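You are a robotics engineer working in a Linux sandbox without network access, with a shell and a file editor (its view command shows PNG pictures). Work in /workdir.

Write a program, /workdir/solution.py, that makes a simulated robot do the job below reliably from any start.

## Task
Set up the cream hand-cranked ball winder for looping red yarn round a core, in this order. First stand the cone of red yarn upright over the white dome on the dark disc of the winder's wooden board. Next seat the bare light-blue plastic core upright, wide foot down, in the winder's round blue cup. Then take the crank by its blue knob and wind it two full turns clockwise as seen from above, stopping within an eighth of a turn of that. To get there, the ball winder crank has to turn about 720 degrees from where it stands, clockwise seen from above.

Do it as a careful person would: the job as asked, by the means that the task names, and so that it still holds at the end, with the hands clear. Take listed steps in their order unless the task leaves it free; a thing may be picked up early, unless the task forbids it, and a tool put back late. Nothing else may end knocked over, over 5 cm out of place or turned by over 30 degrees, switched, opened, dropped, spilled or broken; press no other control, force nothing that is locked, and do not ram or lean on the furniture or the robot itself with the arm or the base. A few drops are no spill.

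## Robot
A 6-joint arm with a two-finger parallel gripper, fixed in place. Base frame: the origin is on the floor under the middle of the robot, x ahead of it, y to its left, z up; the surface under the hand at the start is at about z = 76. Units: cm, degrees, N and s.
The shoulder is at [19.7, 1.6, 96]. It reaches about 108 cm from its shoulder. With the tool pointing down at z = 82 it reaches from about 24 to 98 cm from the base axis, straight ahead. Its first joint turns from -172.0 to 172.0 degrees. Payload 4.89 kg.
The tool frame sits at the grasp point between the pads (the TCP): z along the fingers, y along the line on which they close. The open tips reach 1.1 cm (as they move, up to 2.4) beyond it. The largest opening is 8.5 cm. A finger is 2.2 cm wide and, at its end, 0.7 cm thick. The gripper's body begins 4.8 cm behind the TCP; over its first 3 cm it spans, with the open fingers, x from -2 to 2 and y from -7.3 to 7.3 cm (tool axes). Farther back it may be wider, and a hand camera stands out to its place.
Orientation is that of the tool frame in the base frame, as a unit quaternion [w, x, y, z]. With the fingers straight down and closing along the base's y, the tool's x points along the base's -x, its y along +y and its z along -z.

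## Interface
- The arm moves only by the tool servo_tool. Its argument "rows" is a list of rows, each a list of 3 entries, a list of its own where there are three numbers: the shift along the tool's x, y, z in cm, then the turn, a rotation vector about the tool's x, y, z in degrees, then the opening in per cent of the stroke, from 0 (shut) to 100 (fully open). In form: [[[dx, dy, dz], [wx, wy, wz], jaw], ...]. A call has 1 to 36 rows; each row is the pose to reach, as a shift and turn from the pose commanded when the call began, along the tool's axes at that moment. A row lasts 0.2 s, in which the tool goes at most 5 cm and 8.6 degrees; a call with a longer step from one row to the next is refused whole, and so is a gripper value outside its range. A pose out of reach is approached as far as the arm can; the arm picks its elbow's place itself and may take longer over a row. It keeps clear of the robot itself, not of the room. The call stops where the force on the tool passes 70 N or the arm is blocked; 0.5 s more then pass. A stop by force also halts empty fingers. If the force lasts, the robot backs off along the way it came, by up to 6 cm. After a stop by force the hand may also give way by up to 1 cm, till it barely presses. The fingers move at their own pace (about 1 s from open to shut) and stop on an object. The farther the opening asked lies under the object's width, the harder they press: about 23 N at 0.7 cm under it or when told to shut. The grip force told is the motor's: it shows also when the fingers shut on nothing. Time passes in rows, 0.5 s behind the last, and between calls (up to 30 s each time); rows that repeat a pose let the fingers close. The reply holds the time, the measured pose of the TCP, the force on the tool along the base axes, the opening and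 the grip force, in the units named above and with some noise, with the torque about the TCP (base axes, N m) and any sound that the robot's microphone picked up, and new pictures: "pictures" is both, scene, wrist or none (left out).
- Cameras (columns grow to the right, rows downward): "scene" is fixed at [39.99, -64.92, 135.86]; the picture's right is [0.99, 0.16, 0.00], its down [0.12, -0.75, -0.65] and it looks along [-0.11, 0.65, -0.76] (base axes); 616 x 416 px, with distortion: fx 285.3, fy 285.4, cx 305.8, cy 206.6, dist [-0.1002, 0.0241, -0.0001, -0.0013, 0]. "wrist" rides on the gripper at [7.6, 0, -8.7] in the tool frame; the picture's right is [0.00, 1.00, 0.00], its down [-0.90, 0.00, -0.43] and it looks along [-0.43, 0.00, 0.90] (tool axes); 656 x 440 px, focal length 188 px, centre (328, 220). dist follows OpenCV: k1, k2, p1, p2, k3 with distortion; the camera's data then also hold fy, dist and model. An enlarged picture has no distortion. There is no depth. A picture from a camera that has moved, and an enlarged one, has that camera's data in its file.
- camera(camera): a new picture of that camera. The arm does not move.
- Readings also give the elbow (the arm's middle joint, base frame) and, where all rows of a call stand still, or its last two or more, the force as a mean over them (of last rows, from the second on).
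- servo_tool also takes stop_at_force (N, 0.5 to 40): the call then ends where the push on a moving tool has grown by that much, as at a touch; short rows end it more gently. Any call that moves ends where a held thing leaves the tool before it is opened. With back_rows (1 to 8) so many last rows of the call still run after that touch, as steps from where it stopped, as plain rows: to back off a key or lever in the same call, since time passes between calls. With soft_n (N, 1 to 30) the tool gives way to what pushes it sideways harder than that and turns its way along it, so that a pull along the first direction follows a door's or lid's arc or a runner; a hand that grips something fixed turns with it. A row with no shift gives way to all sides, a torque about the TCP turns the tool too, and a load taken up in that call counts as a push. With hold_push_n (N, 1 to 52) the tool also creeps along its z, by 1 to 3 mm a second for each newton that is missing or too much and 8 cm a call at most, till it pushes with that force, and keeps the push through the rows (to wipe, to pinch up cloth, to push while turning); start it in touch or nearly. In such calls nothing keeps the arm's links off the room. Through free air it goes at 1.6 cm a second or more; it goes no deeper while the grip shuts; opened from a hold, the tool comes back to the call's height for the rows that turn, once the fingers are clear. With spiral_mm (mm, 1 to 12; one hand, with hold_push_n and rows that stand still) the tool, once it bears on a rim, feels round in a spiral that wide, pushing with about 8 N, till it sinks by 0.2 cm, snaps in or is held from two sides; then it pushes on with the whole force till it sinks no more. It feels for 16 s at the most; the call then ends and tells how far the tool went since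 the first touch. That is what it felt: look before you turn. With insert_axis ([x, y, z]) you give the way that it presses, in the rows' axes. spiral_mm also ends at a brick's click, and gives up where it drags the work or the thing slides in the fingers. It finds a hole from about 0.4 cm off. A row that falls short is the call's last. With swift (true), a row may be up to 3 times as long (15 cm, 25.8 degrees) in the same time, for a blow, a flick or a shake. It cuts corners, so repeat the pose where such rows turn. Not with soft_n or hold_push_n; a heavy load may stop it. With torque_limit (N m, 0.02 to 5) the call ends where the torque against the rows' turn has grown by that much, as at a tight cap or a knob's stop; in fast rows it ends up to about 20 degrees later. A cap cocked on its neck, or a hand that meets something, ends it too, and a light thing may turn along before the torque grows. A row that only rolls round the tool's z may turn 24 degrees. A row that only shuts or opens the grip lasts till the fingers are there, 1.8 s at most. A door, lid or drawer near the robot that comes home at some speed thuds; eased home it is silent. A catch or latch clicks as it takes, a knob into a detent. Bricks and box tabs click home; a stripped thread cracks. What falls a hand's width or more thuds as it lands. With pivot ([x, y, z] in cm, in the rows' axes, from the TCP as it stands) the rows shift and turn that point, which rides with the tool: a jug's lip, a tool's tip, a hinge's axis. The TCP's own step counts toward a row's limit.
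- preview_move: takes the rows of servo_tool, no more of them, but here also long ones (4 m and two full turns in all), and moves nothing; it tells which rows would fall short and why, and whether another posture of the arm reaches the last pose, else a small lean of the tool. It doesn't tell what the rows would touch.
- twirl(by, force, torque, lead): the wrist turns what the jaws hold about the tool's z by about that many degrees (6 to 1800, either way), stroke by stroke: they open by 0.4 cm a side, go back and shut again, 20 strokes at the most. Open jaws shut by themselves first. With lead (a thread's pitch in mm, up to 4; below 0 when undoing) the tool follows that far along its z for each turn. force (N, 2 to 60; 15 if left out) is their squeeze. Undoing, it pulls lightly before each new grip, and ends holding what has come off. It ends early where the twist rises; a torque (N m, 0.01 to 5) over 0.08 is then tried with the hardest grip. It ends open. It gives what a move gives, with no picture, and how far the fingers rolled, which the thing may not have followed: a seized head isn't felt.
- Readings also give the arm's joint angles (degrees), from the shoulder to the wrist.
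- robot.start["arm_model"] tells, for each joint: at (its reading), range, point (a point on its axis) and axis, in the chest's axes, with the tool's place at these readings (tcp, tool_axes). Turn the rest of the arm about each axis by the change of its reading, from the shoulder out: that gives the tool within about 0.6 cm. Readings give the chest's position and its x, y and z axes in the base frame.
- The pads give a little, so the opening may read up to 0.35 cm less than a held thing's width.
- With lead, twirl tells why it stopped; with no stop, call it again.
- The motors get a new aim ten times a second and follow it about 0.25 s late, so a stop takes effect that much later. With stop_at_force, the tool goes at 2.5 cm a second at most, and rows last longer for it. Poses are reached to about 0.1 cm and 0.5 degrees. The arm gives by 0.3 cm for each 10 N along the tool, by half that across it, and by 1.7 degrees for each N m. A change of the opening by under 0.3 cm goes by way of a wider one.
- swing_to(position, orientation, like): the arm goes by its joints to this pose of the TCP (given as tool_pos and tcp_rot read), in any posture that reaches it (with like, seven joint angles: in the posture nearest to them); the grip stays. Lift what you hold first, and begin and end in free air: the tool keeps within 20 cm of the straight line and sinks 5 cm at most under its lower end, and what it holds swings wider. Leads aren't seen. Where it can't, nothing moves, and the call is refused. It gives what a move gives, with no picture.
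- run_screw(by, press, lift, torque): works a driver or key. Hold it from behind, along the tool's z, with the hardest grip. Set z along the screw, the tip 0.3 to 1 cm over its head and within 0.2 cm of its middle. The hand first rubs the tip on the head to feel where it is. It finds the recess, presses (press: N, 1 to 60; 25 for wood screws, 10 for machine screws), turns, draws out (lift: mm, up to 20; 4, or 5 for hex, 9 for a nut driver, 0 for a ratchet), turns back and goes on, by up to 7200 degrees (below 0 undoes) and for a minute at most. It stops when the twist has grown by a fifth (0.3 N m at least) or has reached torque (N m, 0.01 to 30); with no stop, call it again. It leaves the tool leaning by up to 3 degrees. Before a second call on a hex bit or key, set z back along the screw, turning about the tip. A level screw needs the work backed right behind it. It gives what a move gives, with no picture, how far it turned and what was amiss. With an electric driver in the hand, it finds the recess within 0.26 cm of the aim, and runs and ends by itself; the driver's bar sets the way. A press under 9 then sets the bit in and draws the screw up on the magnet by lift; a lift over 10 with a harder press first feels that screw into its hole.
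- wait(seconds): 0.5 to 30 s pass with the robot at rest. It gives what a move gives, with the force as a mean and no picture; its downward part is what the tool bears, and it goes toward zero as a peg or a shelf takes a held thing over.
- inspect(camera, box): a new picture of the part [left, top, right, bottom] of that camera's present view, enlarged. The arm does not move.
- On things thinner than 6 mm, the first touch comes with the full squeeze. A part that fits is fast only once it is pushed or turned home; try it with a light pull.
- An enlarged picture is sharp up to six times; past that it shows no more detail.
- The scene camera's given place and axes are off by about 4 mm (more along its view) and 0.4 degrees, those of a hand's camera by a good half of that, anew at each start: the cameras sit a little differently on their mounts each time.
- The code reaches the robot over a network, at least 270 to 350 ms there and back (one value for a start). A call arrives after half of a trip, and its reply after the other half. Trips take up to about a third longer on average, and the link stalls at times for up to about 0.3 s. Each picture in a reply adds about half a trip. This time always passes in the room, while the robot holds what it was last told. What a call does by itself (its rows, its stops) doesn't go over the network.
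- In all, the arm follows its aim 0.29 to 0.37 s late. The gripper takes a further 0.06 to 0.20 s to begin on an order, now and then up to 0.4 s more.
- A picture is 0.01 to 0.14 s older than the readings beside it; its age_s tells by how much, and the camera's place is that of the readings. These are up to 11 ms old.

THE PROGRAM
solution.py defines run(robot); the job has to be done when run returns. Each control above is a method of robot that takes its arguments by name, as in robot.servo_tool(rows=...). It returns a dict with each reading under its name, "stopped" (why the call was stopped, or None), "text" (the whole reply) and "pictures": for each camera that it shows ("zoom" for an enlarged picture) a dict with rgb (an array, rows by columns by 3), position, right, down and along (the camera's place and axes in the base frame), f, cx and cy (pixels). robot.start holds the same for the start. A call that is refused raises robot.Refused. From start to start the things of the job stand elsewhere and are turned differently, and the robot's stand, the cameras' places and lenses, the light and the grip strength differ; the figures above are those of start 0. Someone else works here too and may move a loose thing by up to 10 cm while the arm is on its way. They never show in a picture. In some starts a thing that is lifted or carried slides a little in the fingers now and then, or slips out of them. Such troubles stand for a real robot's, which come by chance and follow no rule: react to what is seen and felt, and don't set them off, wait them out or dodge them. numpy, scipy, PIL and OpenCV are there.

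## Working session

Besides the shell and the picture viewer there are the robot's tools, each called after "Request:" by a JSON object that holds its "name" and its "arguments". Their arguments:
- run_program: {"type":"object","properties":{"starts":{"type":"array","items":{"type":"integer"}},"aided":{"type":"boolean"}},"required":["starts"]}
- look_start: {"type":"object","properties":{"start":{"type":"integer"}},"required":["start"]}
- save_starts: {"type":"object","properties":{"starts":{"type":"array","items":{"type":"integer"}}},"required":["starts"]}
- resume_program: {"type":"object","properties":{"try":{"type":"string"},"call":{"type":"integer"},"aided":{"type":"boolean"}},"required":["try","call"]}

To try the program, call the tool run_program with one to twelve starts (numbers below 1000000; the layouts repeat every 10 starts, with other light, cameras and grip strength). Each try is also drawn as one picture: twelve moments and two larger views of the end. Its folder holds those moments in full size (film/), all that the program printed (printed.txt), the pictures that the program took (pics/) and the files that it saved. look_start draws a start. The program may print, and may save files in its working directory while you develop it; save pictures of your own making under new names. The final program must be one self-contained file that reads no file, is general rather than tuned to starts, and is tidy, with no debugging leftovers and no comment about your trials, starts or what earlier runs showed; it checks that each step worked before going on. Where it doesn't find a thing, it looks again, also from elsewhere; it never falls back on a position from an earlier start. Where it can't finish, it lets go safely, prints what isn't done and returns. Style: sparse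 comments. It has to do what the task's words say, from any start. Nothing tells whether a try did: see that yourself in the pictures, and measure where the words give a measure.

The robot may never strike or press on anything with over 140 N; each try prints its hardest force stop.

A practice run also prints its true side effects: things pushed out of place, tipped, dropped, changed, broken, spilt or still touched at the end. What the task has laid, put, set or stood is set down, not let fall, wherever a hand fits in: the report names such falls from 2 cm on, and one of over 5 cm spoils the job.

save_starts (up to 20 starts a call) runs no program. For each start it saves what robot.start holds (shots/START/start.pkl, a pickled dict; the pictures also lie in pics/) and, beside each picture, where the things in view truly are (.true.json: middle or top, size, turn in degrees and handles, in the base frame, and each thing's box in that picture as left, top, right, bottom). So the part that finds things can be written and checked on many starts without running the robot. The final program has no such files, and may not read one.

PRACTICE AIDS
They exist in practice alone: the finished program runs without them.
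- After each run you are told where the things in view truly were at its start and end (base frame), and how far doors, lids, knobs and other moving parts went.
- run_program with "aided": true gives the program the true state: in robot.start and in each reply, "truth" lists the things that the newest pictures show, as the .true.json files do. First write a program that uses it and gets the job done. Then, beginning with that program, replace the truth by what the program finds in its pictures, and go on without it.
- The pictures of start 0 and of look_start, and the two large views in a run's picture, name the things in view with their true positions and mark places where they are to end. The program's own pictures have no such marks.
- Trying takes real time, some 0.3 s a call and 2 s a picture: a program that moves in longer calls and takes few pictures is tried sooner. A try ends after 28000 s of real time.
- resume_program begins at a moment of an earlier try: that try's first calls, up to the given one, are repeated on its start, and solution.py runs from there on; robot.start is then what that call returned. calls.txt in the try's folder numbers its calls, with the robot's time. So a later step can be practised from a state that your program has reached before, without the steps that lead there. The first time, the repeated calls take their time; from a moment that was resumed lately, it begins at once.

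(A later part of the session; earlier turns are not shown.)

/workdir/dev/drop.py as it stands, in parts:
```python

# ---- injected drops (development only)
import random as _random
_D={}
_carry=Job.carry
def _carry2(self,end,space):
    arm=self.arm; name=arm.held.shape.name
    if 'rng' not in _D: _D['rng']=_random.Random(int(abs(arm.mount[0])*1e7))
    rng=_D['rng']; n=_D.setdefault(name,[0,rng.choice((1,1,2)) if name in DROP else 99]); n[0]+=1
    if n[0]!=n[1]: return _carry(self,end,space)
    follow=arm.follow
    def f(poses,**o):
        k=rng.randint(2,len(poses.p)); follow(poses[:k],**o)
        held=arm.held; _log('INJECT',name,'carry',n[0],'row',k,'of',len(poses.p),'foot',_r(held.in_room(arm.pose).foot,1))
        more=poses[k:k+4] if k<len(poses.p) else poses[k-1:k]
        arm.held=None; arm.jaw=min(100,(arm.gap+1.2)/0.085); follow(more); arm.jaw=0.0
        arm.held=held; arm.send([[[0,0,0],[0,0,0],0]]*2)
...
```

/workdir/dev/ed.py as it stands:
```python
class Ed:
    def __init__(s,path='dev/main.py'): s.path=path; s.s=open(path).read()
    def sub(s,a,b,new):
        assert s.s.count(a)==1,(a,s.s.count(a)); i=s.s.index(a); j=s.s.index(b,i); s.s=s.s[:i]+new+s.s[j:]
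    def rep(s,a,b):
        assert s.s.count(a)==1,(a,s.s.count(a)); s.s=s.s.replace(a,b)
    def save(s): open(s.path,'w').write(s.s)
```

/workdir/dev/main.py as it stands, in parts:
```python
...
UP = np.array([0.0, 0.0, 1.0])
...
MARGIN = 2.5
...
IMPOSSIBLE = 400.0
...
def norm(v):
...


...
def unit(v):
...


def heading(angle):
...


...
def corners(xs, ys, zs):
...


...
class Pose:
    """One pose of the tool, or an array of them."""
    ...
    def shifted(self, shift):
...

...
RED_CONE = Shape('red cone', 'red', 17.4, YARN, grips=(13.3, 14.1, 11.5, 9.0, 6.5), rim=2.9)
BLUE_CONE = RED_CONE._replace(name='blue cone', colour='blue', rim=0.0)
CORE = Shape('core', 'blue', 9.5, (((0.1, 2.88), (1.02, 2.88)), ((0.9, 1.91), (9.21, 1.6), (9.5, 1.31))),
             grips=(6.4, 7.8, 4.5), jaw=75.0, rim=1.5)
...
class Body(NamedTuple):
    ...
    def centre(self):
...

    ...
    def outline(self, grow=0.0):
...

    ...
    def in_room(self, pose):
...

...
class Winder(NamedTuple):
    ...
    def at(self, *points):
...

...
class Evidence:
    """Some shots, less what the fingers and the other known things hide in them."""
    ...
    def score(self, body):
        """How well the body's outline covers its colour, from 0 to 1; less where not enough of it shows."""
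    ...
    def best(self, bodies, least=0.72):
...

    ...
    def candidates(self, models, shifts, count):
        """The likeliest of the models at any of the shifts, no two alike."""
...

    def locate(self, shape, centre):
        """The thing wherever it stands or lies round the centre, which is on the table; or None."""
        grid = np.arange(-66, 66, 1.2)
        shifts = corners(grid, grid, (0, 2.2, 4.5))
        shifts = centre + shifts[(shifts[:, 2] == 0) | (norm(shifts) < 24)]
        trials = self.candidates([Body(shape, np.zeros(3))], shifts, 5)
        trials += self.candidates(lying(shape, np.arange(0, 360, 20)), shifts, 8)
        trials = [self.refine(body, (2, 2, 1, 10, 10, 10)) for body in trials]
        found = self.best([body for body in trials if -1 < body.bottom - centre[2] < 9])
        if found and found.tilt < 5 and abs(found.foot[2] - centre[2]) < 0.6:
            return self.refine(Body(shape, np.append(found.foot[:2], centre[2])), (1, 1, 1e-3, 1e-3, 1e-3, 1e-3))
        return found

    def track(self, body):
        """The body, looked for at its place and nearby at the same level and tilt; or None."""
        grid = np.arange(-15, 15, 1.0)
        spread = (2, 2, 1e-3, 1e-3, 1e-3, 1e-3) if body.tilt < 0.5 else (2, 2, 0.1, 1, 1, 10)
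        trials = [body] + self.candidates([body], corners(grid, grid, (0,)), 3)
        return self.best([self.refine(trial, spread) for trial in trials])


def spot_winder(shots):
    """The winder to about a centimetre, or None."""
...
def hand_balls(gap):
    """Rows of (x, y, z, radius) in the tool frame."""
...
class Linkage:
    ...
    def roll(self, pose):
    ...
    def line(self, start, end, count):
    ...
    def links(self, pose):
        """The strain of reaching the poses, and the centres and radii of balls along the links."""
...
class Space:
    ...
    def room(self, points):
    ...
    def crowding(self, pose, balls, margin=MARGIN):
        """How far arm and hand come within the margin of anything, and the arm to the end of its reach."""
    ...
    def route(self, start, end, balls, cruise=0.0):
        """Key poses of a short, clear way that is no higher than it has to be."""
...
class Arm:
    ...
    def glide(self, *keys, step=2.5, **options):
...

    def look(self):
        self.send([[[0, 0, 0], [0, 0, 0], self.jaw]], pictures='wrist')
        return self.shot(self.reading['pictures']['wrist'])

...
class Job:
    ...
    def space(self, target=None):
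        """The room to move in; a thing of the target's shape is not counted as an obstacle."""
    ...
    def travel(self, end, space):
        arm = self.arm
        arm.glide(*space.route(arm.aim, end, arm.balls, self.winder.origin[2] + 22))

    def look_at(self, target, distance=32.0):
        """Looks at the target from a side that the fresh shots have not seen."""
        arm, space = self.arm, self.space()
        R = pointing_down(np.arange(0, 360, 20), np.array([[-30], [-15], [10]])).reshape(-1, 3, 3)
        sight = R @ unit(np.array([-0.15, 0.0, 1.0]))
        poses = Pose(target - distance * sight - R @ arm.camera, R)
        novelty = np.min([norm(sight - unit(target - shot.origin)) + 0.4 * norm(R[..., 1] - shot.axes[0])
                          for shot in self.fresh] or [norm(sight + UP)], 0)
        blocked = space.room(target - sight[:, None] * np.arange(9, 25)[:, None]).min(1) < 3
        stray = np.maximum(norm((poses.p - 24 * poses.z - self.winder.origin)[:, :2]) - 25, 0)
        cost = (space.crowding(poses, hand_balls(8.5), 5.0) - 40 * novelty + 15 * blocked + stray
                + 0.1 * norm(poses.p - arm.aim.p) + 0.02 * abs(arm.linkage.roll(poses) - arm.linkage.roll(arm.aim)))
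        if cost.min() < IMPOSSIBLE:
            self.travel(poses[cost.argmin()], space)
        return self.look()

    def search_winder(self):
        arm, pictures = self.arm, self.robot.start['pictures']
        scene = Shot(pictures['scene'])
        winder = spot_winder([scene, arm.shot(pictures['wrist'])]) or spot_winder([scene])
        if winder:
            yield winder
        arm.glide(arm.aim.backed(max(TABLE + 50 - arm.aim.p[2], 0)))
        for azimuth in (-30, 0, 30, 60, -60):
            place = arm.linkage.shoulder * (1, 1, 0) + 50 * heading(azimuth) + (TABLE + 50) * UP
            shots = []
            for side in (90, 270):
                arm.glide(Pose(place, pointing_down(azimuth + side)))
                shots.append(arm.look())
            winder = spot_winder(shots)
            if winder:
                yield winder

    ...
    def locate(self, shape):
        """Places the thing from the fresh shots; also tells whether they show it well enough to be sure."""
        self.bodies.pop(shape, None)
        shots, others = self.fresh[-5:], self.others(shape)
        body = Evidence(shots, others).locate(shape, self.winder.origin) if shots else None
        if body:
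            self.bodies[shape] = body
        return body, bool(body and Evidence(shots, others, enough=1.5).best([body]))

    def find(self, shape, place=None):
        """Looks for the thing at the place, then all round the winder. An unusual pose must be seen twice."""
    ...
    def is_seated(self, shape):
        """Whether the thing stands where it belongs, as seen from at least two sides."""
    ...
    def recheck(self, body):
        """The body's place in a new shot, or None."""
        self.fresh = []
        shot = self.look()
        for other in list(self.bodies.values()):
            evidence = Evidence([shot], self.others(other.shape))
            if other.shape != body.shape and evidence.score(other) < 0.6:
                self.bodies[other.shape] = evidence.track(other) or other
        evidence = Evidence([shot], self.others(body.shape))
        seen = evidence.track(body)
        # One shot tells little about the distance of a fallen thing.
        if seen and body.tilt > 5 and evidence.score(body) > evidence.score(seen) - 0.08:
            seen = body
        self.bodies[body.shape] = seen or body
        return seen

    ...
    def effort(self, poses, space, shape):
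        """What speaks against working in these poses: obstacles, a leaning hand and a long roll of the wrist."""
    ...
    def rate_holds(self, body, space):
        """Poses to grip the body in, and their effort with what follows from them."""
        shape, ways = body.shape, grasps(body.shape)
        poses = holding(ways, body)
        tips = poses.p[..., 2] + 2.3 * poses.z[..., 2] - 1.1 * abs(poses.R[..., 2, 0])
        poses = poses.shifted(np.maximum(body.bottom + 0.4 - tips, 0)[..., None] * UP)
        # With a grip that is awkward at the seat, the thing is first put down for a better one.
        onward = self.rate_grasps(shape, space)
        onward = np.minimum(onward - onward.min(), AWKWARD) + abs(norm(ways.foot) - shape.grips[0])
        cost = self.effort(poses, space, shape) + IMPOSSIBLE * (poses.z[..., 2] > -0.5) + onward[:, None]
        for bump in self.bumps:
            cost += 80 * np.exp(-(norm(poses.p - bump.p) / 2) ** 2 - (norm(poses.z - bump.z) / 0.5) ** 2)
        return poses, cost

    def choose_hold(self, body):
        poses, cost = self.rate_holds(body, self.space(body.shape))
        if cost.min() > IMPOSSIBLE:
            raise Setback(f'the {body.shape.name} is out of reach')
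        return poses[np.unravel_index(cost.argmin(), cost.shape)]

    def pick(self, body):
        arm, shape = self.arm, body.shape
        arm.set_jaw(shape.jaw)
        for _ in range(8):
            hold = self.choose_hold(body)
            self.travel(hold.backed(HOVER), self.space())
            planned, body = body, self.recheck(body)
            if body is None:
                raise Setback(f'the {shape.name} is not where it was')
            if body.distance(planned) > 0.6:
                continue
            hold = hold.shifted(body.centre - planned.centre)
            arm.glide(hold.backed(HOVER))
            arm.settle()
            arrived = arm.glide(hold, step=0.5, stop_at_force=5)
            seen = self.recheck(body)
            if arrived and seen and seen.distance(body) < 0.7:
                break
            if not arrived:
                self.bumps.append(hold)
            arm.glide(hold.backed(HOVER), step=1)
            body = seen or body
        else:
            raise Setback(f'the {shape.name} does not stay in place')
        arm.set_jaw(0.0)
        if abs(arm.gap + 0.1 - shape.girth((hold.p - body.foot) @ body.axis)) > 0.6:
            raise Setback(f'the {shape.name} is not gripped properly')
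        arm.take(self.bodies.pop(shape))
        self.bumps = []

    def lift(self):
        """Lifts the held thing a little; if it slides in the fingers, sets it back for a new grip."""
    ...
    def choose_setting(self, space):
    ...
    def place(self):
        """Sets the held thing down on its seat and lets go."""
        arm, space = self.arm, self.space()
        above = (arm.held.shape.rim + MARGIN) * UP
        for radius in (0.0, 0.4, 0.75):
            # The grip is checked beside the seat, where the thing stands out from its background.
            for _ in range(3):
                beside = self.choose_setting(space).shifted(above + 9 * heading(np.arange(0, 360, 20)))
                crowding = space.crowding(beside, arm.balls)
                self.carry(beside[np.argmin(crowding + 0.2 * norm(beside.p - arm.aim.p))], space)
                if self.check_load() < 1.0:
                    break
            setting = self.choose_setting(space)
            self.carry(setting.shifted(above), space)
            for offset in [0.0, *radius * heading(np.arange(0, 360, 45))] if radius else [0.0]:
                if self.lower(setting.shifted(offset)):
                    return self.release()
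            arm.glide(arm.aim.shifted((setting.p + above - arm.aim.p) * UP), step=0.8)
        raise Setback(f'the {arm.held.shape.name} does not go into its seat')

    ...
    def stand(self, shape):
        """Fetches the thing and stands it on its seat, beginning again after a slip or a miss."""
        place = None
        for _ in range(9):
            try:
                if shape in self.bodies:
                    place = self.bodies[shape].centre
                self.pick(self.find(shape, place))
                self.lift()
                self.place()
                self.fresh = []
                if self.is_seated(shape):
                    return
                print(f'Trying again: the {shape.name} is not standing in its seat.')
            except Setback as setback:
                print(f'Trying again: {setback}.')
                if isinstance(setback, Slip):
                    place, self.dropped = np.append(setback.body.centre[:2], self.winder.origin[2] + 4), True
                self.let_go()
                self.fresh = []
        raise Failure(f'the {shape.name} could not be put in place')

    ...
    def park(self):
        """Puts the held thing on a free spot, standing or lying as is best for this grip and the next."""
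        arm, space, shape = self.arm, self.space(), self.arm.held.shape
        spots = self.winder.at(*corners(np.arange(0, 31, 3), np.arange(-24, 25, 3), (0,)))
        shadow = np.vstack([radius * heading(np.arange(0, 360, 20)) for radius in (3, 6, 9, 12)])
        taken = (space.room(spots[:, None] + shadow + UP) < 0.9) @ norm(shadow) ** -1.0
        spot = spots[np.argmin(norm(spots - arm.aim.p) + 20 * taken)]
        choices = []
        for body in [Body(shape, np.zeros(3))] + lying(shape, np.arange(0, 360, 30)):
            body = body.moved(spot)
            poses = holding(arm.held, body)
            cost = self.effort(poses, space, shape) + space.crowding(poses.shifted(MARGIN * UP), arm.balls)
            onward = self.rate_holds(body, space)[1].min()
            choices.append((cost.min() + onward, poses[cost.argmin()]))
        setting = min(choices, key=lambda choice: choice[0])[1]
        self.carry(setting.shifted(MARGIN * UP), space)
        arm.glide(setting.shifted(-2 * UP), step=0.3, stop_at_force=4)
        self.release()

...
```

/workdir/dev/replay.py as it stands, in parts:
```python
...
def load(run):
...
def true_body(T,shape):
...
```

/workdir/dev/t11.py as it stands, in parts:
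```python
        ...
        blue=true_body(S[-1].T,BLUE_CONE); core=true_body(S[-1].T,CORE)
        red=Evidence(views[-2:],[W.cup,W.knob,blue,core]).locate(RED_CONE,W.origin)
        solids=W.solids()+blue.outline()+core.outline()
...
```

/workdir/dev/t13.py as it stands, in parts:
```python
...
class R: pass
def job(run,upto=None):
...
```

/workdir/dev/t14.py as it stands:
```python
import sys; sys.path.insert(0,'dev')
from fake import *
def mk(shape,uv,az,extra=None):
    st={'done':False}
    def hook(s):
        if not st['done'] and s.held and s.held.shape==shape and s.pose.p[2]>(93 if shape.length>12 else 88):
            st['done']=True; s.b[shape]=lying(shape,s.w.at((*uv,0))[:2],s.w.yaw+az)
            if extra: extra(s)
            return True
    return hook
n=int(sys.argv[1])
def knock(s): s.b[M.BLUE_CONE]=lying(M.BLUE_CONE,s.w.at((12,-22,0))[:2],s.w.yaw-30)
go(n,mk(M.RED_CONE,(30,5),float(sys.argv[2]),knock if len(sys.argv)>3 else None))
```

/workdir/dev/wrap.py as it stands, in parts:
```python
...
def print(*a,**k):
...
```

```bash
cd /workdir; cat > /tmp/t.py <<'E'
import sys; sys.path.insert(0,'dev')
from t13 import *
S=load('014_start38')
j=job('014_start38',204); W=j.winder; red=Body(RED_CONE,W.cone_seat); j.bodies[RED_CONE]=red; j.bodies.pop(CORE)
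j.bodies[BLUE_CONE]=true_body(S[-1].T,BLUE_CONE); print(j.bodies[BLUE_CONE].centre)
arm=j.arm; arm.reading=dict(arm.reading,finger_gap=3.56); arm.held=Body(CORE,np.array([-4.87,0,4.32]),np.array([.834,0,-.551]))
sp=j.space(); st=j.choose_setting(sp); print(st.p,st.z)
beside=st.shifted(4*UP+9*heading(np.arange(0,360,20))); c=sp.crowding(beside,arm.balls); print(c.round()); k=np.argmin(c+.2*norm(beside.p-arm.aim.p)); print(beside.p[k])
keys=sp.route(arm.aim,beside[k],arm.balls); print([q.p.round() for q in keys])
for a,b in zip([arm.aim]+keys,keys):
    l=arm.linkage.line(a,b,8); print(sp.crowding(l,arm.balls).round(), arm.linkage.links(l)[0].round())
end=[s for s in S if s.n==206][0].pose; print(end.p,end.z,sp.crowding(end[None],arm.balls))
E
python /tmp/t.py; sed -n 136,158p runs/014_start38/log.txt | cut -c1-170
```

```text
[ 57.2 -39.2  84.7]
[ 58.84953401 -19.15046599  87.84461698] [ 0.58997578  0.58997578 -0.55123239]
[207.  81.   2.   0.   1.   7.  48. 140. 125.  26.   0.   0.   2.   7.
  22. 142. 390. 449.]
[ 63.34953401 -11.35623735  91.84461698]
[array([ 93., -20.,  81.]), array([ 73., -10.,  89.]), array([ 63., -11.,  92.]), array([ 63., -11.,  92.])]
[0. 0. 0. 0. 0. 0. 0. 0.] [0. 0. 0. 0. 0. 0. 0. 0.]
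[0. 0. 0. 0. 0. 0. 0. 0.] [0. 0. 0. 0. 0. 0. 0. 0.]
[0. 0. 0. 0. 0. 0. 0. 0.] [0. 0. 0. 0. 0. 0. 0. 0.]
[0. 0. 0. 0. 0. 0. 0. 0.] [0. 0. 0. 0. 0. 0. 0. 0.]
[ 68.05 -19.12  91.72] [ 0.58718518  0.58834944 -0.5559303 ] [208.4253764]
locate core [58] core c=[78.4, -20.3, 78.7] tilt=91.2 ERR=[0.51, -0.03, -0.33] truetilt=92 False [0.57] [0.92, 0.92, 0.84, 0.83] cpu 0.6
  route [69.0, -14.0, 101.0] [[69.0, -14.0, 101.0], [70.0, -15.0, 101.0], [81.0, -18.0, 102.0], [81.0, -18.0, 102.0]] cpu 0.1
look_at [78.0, -20.0, 79.0] from [81.0, -18.0, 102.0] az=40 lean=15 shot 59 call 170 cpu 0.3
locate core [58, 59] core c=[78.0, -20.3, 79.1] tilt=92.8 ERR=[0.12, 0.02, 0.08] truetilt=92 True [0.91] [0.91, 0.74, 0.71, 0.71] cpu 0.9
hold [76.7, -21.3, 79.3] az=38 lean=27 cpu 0.1
  route [81.0, -18.0, 102.0] [[81.0, -18.0, 102.0], [81.0, -18.0, 100.0], [80.0, -19.0, 96.0], [78.0, -20.0, 88.0]] cpu 0.1
recheck call 172 core c=[78.0, -20.3, 79.1] tilt=92.8 ERR=[0.12, 0.02, 0.08] truetilt=92 [0.96, 0.96, 0.96, 0.53] cpu 0.3
recheck call 176 core c=[78.0, -20.3, 79.1] tilt=92.8 ERR=[0.12, 0.02, 0.08] truetilt=92 [0.99, 0.99, 0.99, 0.59] cpu 0.3
picked call 177 gap 3.4 30.4 held [5.85, -0.0, -2.52] [-0.864, -0.0, 0.503]
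load call 180 [5.94, -0.0, -2.37] [-0.863, 0.0, 0.506] core c=[78.5, -20.0, 81.0] tilt=92.9 ERR=[0.05, 0.11, -0.08] truetilt=92 [0.99, 0.99, 0.99, 0.59] gap 3.4
PRINT Trying again: the core needs another grip.
  route [77.0, -21.0, 82.0] [[78.0, -21.0, 83.0], [92.0, -21.0, 83.0], [93.0, -22.0, 83.0], [93.0, -21.0, 81.0]] cpu 0.2
   call 183 t 492.8 stopped in row 11: the force on the tool changed by as much as was asked; the commanded pose now lies on the row's line, as far along as the tool got 
release call 183 foot [93.59, -27.55, 79.07] F [1.0, 0.1, 0.9] t 492.8
parked core c=[93.6, -22.9, 78.3] tilt=98.8 ERR=[0.28, -0.06, 0.14] truetilt=98 cpu 0.7
  route [91.0, -25.0, 100.0] [[91.0, -25.0, 100.0], [77.0, -16.0, 100.0], [87.0, -29.0, 100.0], [87.0, -29.0, 100.0]] cpu 0.1
look_at [94.0, -23.0, 78.0] from [87.0, -29.0, 100.0] az=-140 lean=30 shot 64 call 190 cpu 0.3
locate core [64] core c=[93.3, -22.9, 78.6] tilt=98.6 ERR=[0.04, -0.1, 0.4] truetilt=98 False [0.57] [0.93, 0.93, 0.93, 0.59] cpu 0.4
  route [87.0, -29.0, 100.0] [[87.0, -29.0, 100.0], [91.0, -15.0, 100.0], [92.0, -14.0, 100.0], [92.0, -14.0, 100.0]] cpu 0.1
look_at [93.0, -23.0, 79.0] from [92.0, -14.0, 100.0] az=100 lean=30 shot 65 call 192 cpu 0.3
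locate core [64, 65] core c=[93.4, -22.8, 78.4] tilt=98.4 ERR=[0.12, -0.02, 0.22] truetilt=98 True [0.95] [0.95, 0.81, 0.8, 0.73] cpu 0.9
hold [93.4, -21.2, 79.0] az=89 lean=42 cpu 0.1
  route [92.0, -14.0, 100.0] [[92.0, -14.0, 100.0], [93.0, -15.0, 95.0], [93.0, -17.0, 90.0], [93.0, -18.0, 88.0]] cpu 0.1
```

```bash
cd /workdir; cat > /tmp/t.py <<'E'
import sys,re; sys.path.insert(0,'dev')
from t13 import *
S=load('014_start38')
j=job('014_start38',136); W=j.winder; j.bodies[RED_CONE]=Body(RED_CONE,W.cone_seat)
for l in open('runs/014_start38/log.txt'):
    if l.startswith('recheck call') and 136<int(l.split()[2])<205:
        n=int(l.split()[2]); sh=[s for s in S if s.n==n][0]; j.look=lambda:sh
        j.fresh=[s for s in S if s.n<=n and not s.zoom][-4:]
        core=j.locate(CORE)[0] or true_body(sh.T,CORE); j.recheck(core)
        print(n,[(b.shape.name,b.centre.round(1).tolist()) for b in j.bodies.values()])
E
python /tmp/t.py; sed -n 110,135p runs/014_start38/log.txt | grep -v route | cut -c1-170
```

```text
143 [('red cone', [69.6, -25.7, 86.5]), ('blue cone', [57.2, -39.1, 84.7]), ('core', [94.3, -43.0, 80.8])]
148 [('red cone', [69.6, -25.7, 86.5]), ('blue cone', [57.2, -39.1, 84.7]), ('core', [95.3, -36.8, 80.8])]
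151 [('red cone', [69.6, -25.7, 86.5]), ('blue cone', [57.2, -39.1, 84.7]), ('core', [85.8, -51.7, 81.9])]
156 [('red cone', [69.6, -25.7, 86.5]), ('blue cone', [57.2, -39.1, 84.7]), ('core', [95.3, -36.7, 80.7])]
172 [('red cone', [69.6, -25.7, 86.5]), ('blue cone', [57.2, -39.1, 84.7]), ('core', [78.0, -20.3, 79.0])]
176 [('red cone', [69.6, -25.7, 86.5]), ('blue cone', [57.2, -39.1, 84.7]), ('core', [78.0, -20.3, 79.0])]
195 [('red cone', [69.6, -25.7, 86.5]), ('blue cone', [57.2, -39.1, 84.7]), ('core', [93.4, -22.8, 78.4])]
200 [('red cone', [56.6, -37.7, 86.5]), ('blue cone', [57.2, -39.1, 84.7]), ('core', [93.4, -22.8, 78.3])]
release call 132 foot [69.65, -25.97, 77.76] F [-0.1, -0.3, 1.1] t 360.4
look_at [70.0, -26.0, 87.0] from [63.0, -20.0, 108.0] az=140 lean=30 shot 49 call 136 cpu 0.3
look_at [70.0, -26.0, 87.0] from [72.0, -29.0, 109.0] az=-60 lean=15 shot 50 call 138 cpu 0.3
is_seated True [0.98] red cone c=[69.6, -25.8, 86.6] tilt=0.6 ERR=[0.18, -0.02, 0.13] truetilt=0
locate core [49, 50] core c=[92.8, -42.0, 81.9] tilt=2.9 ERR=[-1.18, 1.01, 1.25] truetilt=0 False [0.57] [1.0, 0.99, 0.98, 0.98] cpu 0.7
look_at [93.0, -42.0, 82.0] from [84.0, -42.0, 103.0] az=-180 lean=29 shot 51 call 140 cpu 0.3
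locate core [49, 50, 51] core c=[94.3, -43.1, 80.8] tilt=0.0 ERR=[0.34, -0.05, 0.05] truetilt=0 True [0.98] [0.98, 0.98, 0.77, 0.75] cpu 0.8
hold [94.3, -43.1, 83.8] az=180 lean=34 cpu 0.1
recheck call 143 core c=[94.3, -43.0, 80.8] tilt=0.0 ERR=[0.28, -0.01, 0.05] truetilt=0 [0.97, 0.97, 0.56, 0.47] cpu 0.4
recheck call 148 core c=[95.3, -36.7, 80.8] tilt=0.0 ERR=[0.04, -0.03, -0.05] truetilt=0 [0.97, 0.9, 0.68, 0.0] cpu 0.3
hold [95.3, -36.7, 82.4] az=165 lean=24 cpu 0.1
recheck call 151 core c=[95.4, -36.7, 80.8] tilt=0.0 ERR=[0.2, -0.11, 0.05] truetilt=0 [0.96, 0.96, 0.96, 0.41] cpu 0.4
recheck call 156 core c=[95.3, -36.7, 80.8] tilt=0.0 ERR=[0.11, -0.08, 0.05] truetilt=0 [0.97, 0.97, 0.97, 0.97] cpu 0.4
picked call 157 gap 3.52 30.0 held [2.73, -0.0, 5.98] [-0.406, 0.0, -0.914]
load call 160 [2.68, -0.0, 5.88] [-0.363, 0.0, -0.932] core c=[94.7, -36.6, 83.2] tilt=2.7 ERR=[-0.14, 0.04, 0.08] truetilt=0 [0.97, 0.97, 0.97, 0.97] gap 3.52
setting [60.0, -18.5, 87.9] az=-165 lean=21
INJECT core carry 1 row 19 of 32 foot [84.1, -15.4, 82.7]
PRINT Trying again: the core slipped out.
look_at [78.0, -14.0, 80.0] from [69.0, -14.0, 102.0] az=-180 lean=30 shot 58 call 168 cpu 0.3
```

```bash
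cd /workdir; grep -B7 'left the tool' runs/014_start38/log.txt | grep -v recheck | cut -c1-190; grep -h '^picked\|^load' runs/014_start3{0,3,5,9}/log.txt | grep -v '0\.0[0-9]*, -\?0\.0, -\(1\.0\|0\.99\)' | sed 's/\[[0-9., ]*\] gap/gap/; s/c=\[[^]]*\]//' | cut -c1-150
```

```text
  route [58.0, -30.0, 103.0] [[58.0, -30.0, 103.0], [57.0, -30.0, 102.0], [47.0, -25.0, 98.0], [49.0, -26.0, 88.0]] cpu 0.1
picked call 47 gap 6.55 29.4 held [-12.3, -0.0, 4.98] [0.927, -0.0, -0.376]
load call 50 [-12.4, 0.0, 4.86] [0.943, -0.0, -0.334] red cone c=[55.0, -28.8, 82.0] tilt=96.9 ERR=[0.06, -0.01, -0.11] truetilt=94 [0.98, 0.98, 0.7, 0.0] gap 6.55
setting [69.6, -26.2, 91.1] az=75 lean=71
  route [51.0, -27.0, 82.0] [[50.0, -26.0, 86.0], [75.0, -16.0, 95.0], [68.0, -35.0, 97.0], [68.0, -35.0, 97.0]] cpu 0.2
   call 51 t 141.8 stopped in row 10: the held thing left the tool; the commanded pose is now the measured one [] [56.02, -23.85, 88.08] [-0.3, -0.4, 0.0] gap 0.02
--
  route [57.0, -19.0, 101.0] [[57.0, -19.0, 101.0], [56.0, -19.0, 101.0], [44.0, -23.0, 98.0], [46.0, -24.0, 88.0]] cpu 0.1
picked call 69 gap 6.55 29.5 held [-12.21, -0.0, 5.11] [0.926, 0.0, -0.378]
load call 72 [-12.35, 0.0, 4.41] [0.957, -0.0, -0.289] red cone c=[51.4, -26.5, 81.9] tilt=98.6 ERR=[-0.01, -0.03, -0.01] truetilt=94 [0.98, 0.98, 0.68, 0.0] gap 6.55
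setting [69.6, -26.4, 90.9] az=75 lean=73
  route [48.0, -24.0, 82.0] [[47.0, -24.0, 86.0], [69.0, -18.0, 95.0], [71.0, -18.0, 96.0], [71.0, -18.0, 96.0]] cpu 0.2
   call 73 t 198.1 stopped in row 8: the held thing left the tool; the commanded pose is now the measured one [] [50.29, -22.93, 87.11] [-0.6, -0.5, -0.7] gap 0.0
picked call 71 gap 3.55 42.3 held [-0.98, 0.0, 6.32] [0.143, -0.0, -0.99]
load call 74 [-0.92, -0.0, 6.36] [0.131, -0.0, -0.991] core  tilt=0.7 ERR=[-0.14, -0.07, 0.04] truetilt=0 gap 3.55
picked call 89 gap 3.62 26.9 held [4.62, 0.0, 4.18] [-0.827, 0.0, -0.562]
load call 92 [4.41, 0.0, 4.41] [-0.804, -0.0, -0.595] core  tilt=96.4 ERR=[-0.1, -0.22, 0.04] truetilt=98 gap 3.62
load call 95 [5.51, -0.0, 4.35] [-0.825, 0.0, -0.565] core  tilt=2.2 ERR=[-0.1, -0.08, -0.02] truetilt=3 gap 3.43
load call 98 [5.47, -0.0, 4.44] [-0.816, 0.0, -0.577] core  tilt=0.7 ERR=[-0.12, -0.04, -0.03] truetilt=1 gap 3.43
picked call 42 gap 6.52 29.4 held [-12.35, 0.0, 5.01] [0.927, -0.0, -0.375]
load call 45 [-12.35, 0.0, 4.59] [0.945, -0.0, -0.328] red cone  tilt=92.4 ERR=[0.11, -0.0, 0.03] truetilt=89 gap 6.52
load call 48 [-12.43, 0.0, 5.44] [0.918, -0.0, -0.397] red cone  tilt=4.1 ERR=[-0.06, -0.06, 0.22] truetilt=6 gap 6.45
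picked call 69 gap 3.6 29.4 held [1.84, -0.0, 6.09] [-0.277, 0.0, -0.961]
picked call 92 gap 3.52 29.3 held [-4.3, -0.0, 4.5] [0.822, -0.0, -0.57]
load call 95 [-4.12, -0.0, 4.49] [0.84, 0.0, -0.542] core  tilt=97.8 ERR=[-0.06, -0.03, 0.01] truetilt=98 gap 3.52
load call 98 [-4.41, 0.0, 4.75] [0.84, -0.0, -0.542] core  tilt=0.1 ERR=[-0.02, -0.04, 0.07] truetilt=0 gap 3.48
picked call 46 gap 7.08 32.0 held [8.95, -0.0, -0.28] [-0.999, 0.0, 0.033]
load call 49 [9.02, 0.0, 0.08] [-1.0, 0.0, 0.009] red cone  tilt=92.3 ERR=[0.01, -0.0, 0.05] truetilt=94 gap 7.08
picked call 67 gap 6.48 32.4 held [-11.59, 0.0, 7.84] [0.831, 0.0, -0.557]
load call 70 [-11.39, 0.0, 7.84] [0.836, 0.0, -0.548] red cone  tilt=94.1 ERR=[-0.03, 0.08, -0.08] truetilt=94 gap 6.48
load call 73 [-11.34, 0.0, 7.8] [0.836, 0.0, -0.548] red cone  tilt=0.1 ERR=[0.06, 0.02, 0.17] truetilt=0 gap 6.48
picked call 92 gap 3.6 32.8 held [-1.89, 0.0, 6.18] [0.275, 0.0, -0.961]
load call 95 [-1.87, -0.0, 6.16] [0.278, 0.0, -0.96] core  tilt=0.2 ERR=[0.16, -0.09, 0.08] truetilt=0 gap 3.6
load call 98 [-2.01, -0.0, 6.52] [0.238, 0.0, -0.971] core  tilt=2.1 ERR=[-0.11, 0.0, -0.37] truetilt=0 gap 3.6
```

```bash
cd /workdir; cat > /tmp/t.py <<'E'
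import sys,re; sys.path.insert(0,'dev')
from t13 import *
for n,foot,ax,end in ((50,[-12.4,0,4.86],[.943,0,-.334],[68,-35,97]),(72,[-12.35,0,4.41],[.957,0,-.289],[71,-18,96])):
    j=job('014_start38',n); W=j.winder; j.bodies.pop(RED_CONE)
    arm=j.arm; arm.reading=dict(arm.reading,finger_gap=6.55); arm.held=Body(RED_CONE,np.array(foot),np.array(ax))
    sp=j.space(); st=j.choose_setting(sp); e=Pose(np.array(end,float),st.R)
    keys=sp.route(arm.aim,e,arm.balls); print([q.p.round() for q in keys],arm.linkage.roll(arm.aim).round(),arm.linkage.roll(e).round())
    for a,b in list(zip([arm.aim]+keys,keys))[:2]:
        l=arm.linkage.line(a,b,4 if a is arm.aim else 12)
        for i in range(len(l.p)):
            B=arm.held.in_room(l[i]); print(l.p[i].round(),'tilt',round(B.tilt),'yz',l.R[i][2,1].round(2),'room',sp.room(np.vstack(B.outline())).min().round(1),'foot',B.foot.round())
E
python /tmp/t.py | awk 'NR<12|| (NR>17 && NR<28)'
```

```text
[array([ 50., -26.,  84.]), array([ 63., -24.,  90.]), array([ 68., -35.,  97.]), array([ 68., -35.,  97.])] -20.0 22.0
[ 51. -27.  82.] tilt 97 yz 0.0 room 0.0 foot [ 62. -33.  84.]
[ 51. -26.  83.] tilt 97 yz 0.0 room 0.0 foot [ 62. -33.  84.]
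[ 51. -26.  83.] tilt 97 yz 0.0 room 0.0 foot [ 62. -33.  85.]
[ 50. -26.  84.] tilt 97 yz 0.0 room 0.0 foot [ 62. -33.  85.]
[ 51. -26.  84.] tilt 96 yz 0.06 room 0.0 foot [ 63. -33.  85.]
[ 53. -26.  85.] tilt 94 yz 0.13 room 0.9 foot [ 64. -33.  86.]
[ 54. -26.  86.] tilt 93 yz 0.19 room 1.4 foot [ 65. -33.  86.]
[ 55. -25.  86.] tilt 91 yz 0.25 room 2.1 foot [ 66. -33.  86.]
[ 56. -25.  87.] tilt 89 yz 0.31 room 2.5 foot [ 67. -32.  86.]
[ 57. -25.  87.] tilt 86 yz 0.37 room 2.1 foot [ 68. -32.  86.]
[array([ 47., -24.,  86.]), array([ 69., -19.,  95.]), array([ 71., -18.,  96.]), array([ 71., -18.,  96.])] -13.0 26.0
[ 48. -24.  83.] tilt 99 yz 0.25 room 1.0 foot [ 58. -32.  84.]
[ 47. -24.  84.] tilt 99 yz 0.25 room 0.8 foot [ 58. -32.  85.]
[ 47. -24.  85.] tilt 99 yz 0.25 room 0.6 foot [ 57. -32.  86.]
[ 47. -24.  86.] tilt 99 yz 0.25 room 0.5 foot [ 57. -32.  87.]
[ 49. -23.  87.] tilt 95 yz 0.33 room 1.3 foot [ 59. -32.  87.]
[ 50. -23.  87.] tilt 91 yz 0.41 room 1.0 foot [ 60. -31.  87.]
[ 52. -22.  88.] tilt 86 yz 0.49 room 1.3 foot [ 62. -31.  87.]
[ 54. -22.  89.] tilt 80 yz 0.56 room 2.2 foot [ 64. -31.  86.]
[ 56. -22.  90.] tilt 74 yz 0.61 room 2.9 foot [ 65. -30.  85.]
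```

```bash
cd /workdir; cat > /tmp/e4.py <<'E'
import sys; sys.path.insert(0,'dev')
from ed import Ed
e=Ed()
e.sub("    def locate(self, shape, centre):","        trials = self.candidates([Body(shape, np.zeros(3))]",'''    def locate(self, shape, winder):
        """The thing wherever it stands or lies on the table, to whose edge the winder is clamped; or None."""
        shifts, level = corners(np.arange(-16, 60, 1.2), np.arange(-60, 60, 1.2), (0, 2.2, 4.5)), winder.origin[2]
        shifts = winder.at(*shifts[norm(shifts) < np.where(shifts[:, 2] > 0, 24, 60)])
''')
e.rep("-1 < body.bottom - centre[2] < 9","-1 < body.bottom - level < 9")
e.rep("abs(found.foot[2] - centre[2]) < 0.6","abs(found.foot[2] - level) < 0.6")
e.rep("np.append(found.foot[:2], centre[2])","np.append(found.foot[:2], level)")
e.rep(".locate(shape, self.winder.origin)",".locate(shape, self.winder)")
e.rep("    def track(self, body):","    def track(self, body, least=0.72):")
e.rep("for trial in trials])\n\n\ndef spot_winder","for trial in trials], least)\n\n\ndef spot_winder")
e.rep('''        return body, bool(body and Evidence(shots, others, enough=1.5).best([body]))
''','''        least = 0.82 if len(self.fresh) < 9 else 0.76
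        return body, bool(body and Evidence(shots, others, enough=1.5).best([body], least))
''')
e.rep('''            if other.shape != body.shape and evidence.score(other) < 0.6:
                self.bodies[other.shape] = evidence.track(other) or other
''','''            if other.shape not in (body.shape, *self.seated) and evidence.score(other) < 0.3:
                self.bodies[other.shape] = evidence.track(other, 0.88) or other
''')
e.sub("        cost = (space.crowding(poses, hand_balls(8.5), 5.0)","    def search_winder",'''        cost = space.crowding(poses, hand_balls(8.5), 5.0) + self.aversion(poses) - 40 * novelty + 15 * blocked + stray
        cost += 0.1 * norm(poses.p - arm.aim.p) + 0.02 * abs(arm.linkage.roll(poses) - arm.linkage.roll(arm.aim))
        try:
            if cost.min() < IMPOSSIBLE:
                self.travel(poses[cost.argmin()], space)
        except Setback:
            self.bumps.append(poses[cost.argmin()])
        return self.look()

''')
e.rep('''    def look(self):
        shot = self.arm.look()
''','''    def aversion(self, poses):
        """Keeps the hand from poses that it has failed to get to."""
        return sum(80 * np.exp(-(norm(poses.p - bump.p) / 2) ** 2 - (norm(poses.z - bump.z) / 0.5) ** 2)
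                   for bump in self.bumps)

    def look(self):
        shot = self.arm.look()
''')
e.sub("        cost = self.effort(poses, space, shape) + IMPOSSIBLE * (poses.z","    def choose_hold",'''        onward += 40 * np.maximum(ways.axis @ unit(self.arm.camera) - 0.8, 0)
        cost = self.effort(poses, space, shape) + self.aversion(poses) + IMPOSSIBLE * (poses.z[..., 2] > -0.5)
        return poses, cost + onward[:, None]

''')
e.rep('''        # With a grip that is awkward at the seat, the thing is first put down for a better one.
''','''        # A grip that is awkward at the seat means putting the thing down again; end on, the camera sees it badly.
''')
e.rep("            seen = self.recheck(body)\n            if arrived","            seen = self.recheck(body) if body.tilt < 5 else body\n            if arrived")
e.rep('''        arm = self.arm
        arm.glide(*space.route(arm.aim, end, arm.balls), step=1.5)
''','''        """Carries the held thing low if it is upright, else so high that it may swing down freely."""
        arm, body = self.arm, self.arm.held.in_room(self.arm.aim)
        cruise = self.winder.origin[2] + body.shape.length + 4 if body.tilt > 20 else 0.0
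        arm.glide(*space.route(arm.aim, end, arm.balls, cruise), step=1.5)
''')
e.rep("        above = (arm.held.shape.rim + MARGIN) * UP\n","        above = (arm.held.shape.rim + 1.8) * UP\n")
e.sub("        place = None\n        for _ in range(9):","            except Setback as setback:\n                print(f'Trying again: {setback}.')\n                if isinstance",'''        place, goal = None, self.goals[shape]
        for _ in range(9):
            try:
                if shape in self.bodies:
                    place = self.bodies[shape].centre
                if place is not None and norm((place - goal.foot)[:2]) < 7 and self.is_seated(shape):
                    return
                self.pick(self.find(shape, place))
                self.lift()
                self.place()
                self.fresh = []
                if self.is_seated(shape):
                    return
                print(f'Trying again: the {shape.name} is not standing in its seat.')
''')
e.rep("        spot = spots[np.argmin(norm(spots - arm.aim.p) + 20 * taken)]\n","        far = np.maximum(norm(spots - arm.linkage.shoulder) - 75, 0)\n        spot = spots[np.argmin(norm(spots - arm.aim.p) + 20 * taken + 3 * far)]\n")
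e.save()
E
python /tmp/e4.py; sed -i 's/,W.origin)/,W)/' dev/t11.py; python dev/t13.py;  python dev/t14.py 4 20 k; grep -E '^(hold|PRINT|parked|setting|Trace|\w+Error|  File)' /tmp/log.txt | cut -c1-170
```

```text
012_start30 12 cost 50.1 h 11.5 pitch -92.0 lean 1.0 seat 1589.1 0.0 2.7
012_start31 13 cost 65.0 h 6.5 pitch -92.0 lean 15.0 seat 2870.7 0.0 2.2
012_start35 19 cost 51.2 h 9.0 pitch -92.0 lean 2.0 seat 3060.4 0.0 2.8
012_start33 25 cost 157.3 h 4.5 pitch 92.0 lean 50.0 seat 21.2 0.0 4.5
Trying again: the red cone slipped out.
Trying again: the red cone needs another grip.
Done: the crank has turned 720 degrees.
4 cone [-0.25  0.24 -0.21] core [-0.05 -0.01 -0.16] crank 720 clock 281 cpu 39
hold [45.1, -44.2, 89.3] az=120 lean=0 cpu 0.1
setting [66.1, -29.3, 91.0] az=150 lean=0
PRINT Trying again: the red cone slipped out.
hold [81.0, -39.9, 79.7] az=155 lean=2 cpu 0.1
PRINT Trying again: the red cone needs another grip.
parked red cone c=[43.3, -34.9, 79.3] tilt=94.5 ERR=[-5.65, 11.29, -0.42] truetilt=95 cpu 0.6
hold [43.3, -40.2, 79.0] az=90 lean=49 cpu 0.1
setting [66.3, -29.5, 92.3] az=135 lean=43
setting [66.3, -29.5, 92.2] az=135 lean=42
hold [73.5, -47.4, 82.4] az=-30 lean=0 cpu 0.1
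setting [55.7, -22.2, 87.7] az=15 lean=2
setting [55.8, -22.2, 87.7] az=15 lean=2
hold [50.1, -50.6, 79.4] az=105 lean=27 cpu 0.1
setting [57.3, -45.9, 89.3] az=150 lean=68
setting [57.3, -45.9, 89.3] az=150 lean=68
PRINT Done: the crank has turned 720 degrees.
```

```bash
cd /workdir; sed -i 's/arm.linkage.shoulder) - 75, 0)/arm.linkage.shoulder) - 82, 0)/' dev/main.py; cat dev/main.py dev/wrap.py dev/drop.py > solution.py
```

```text
(no output)
```

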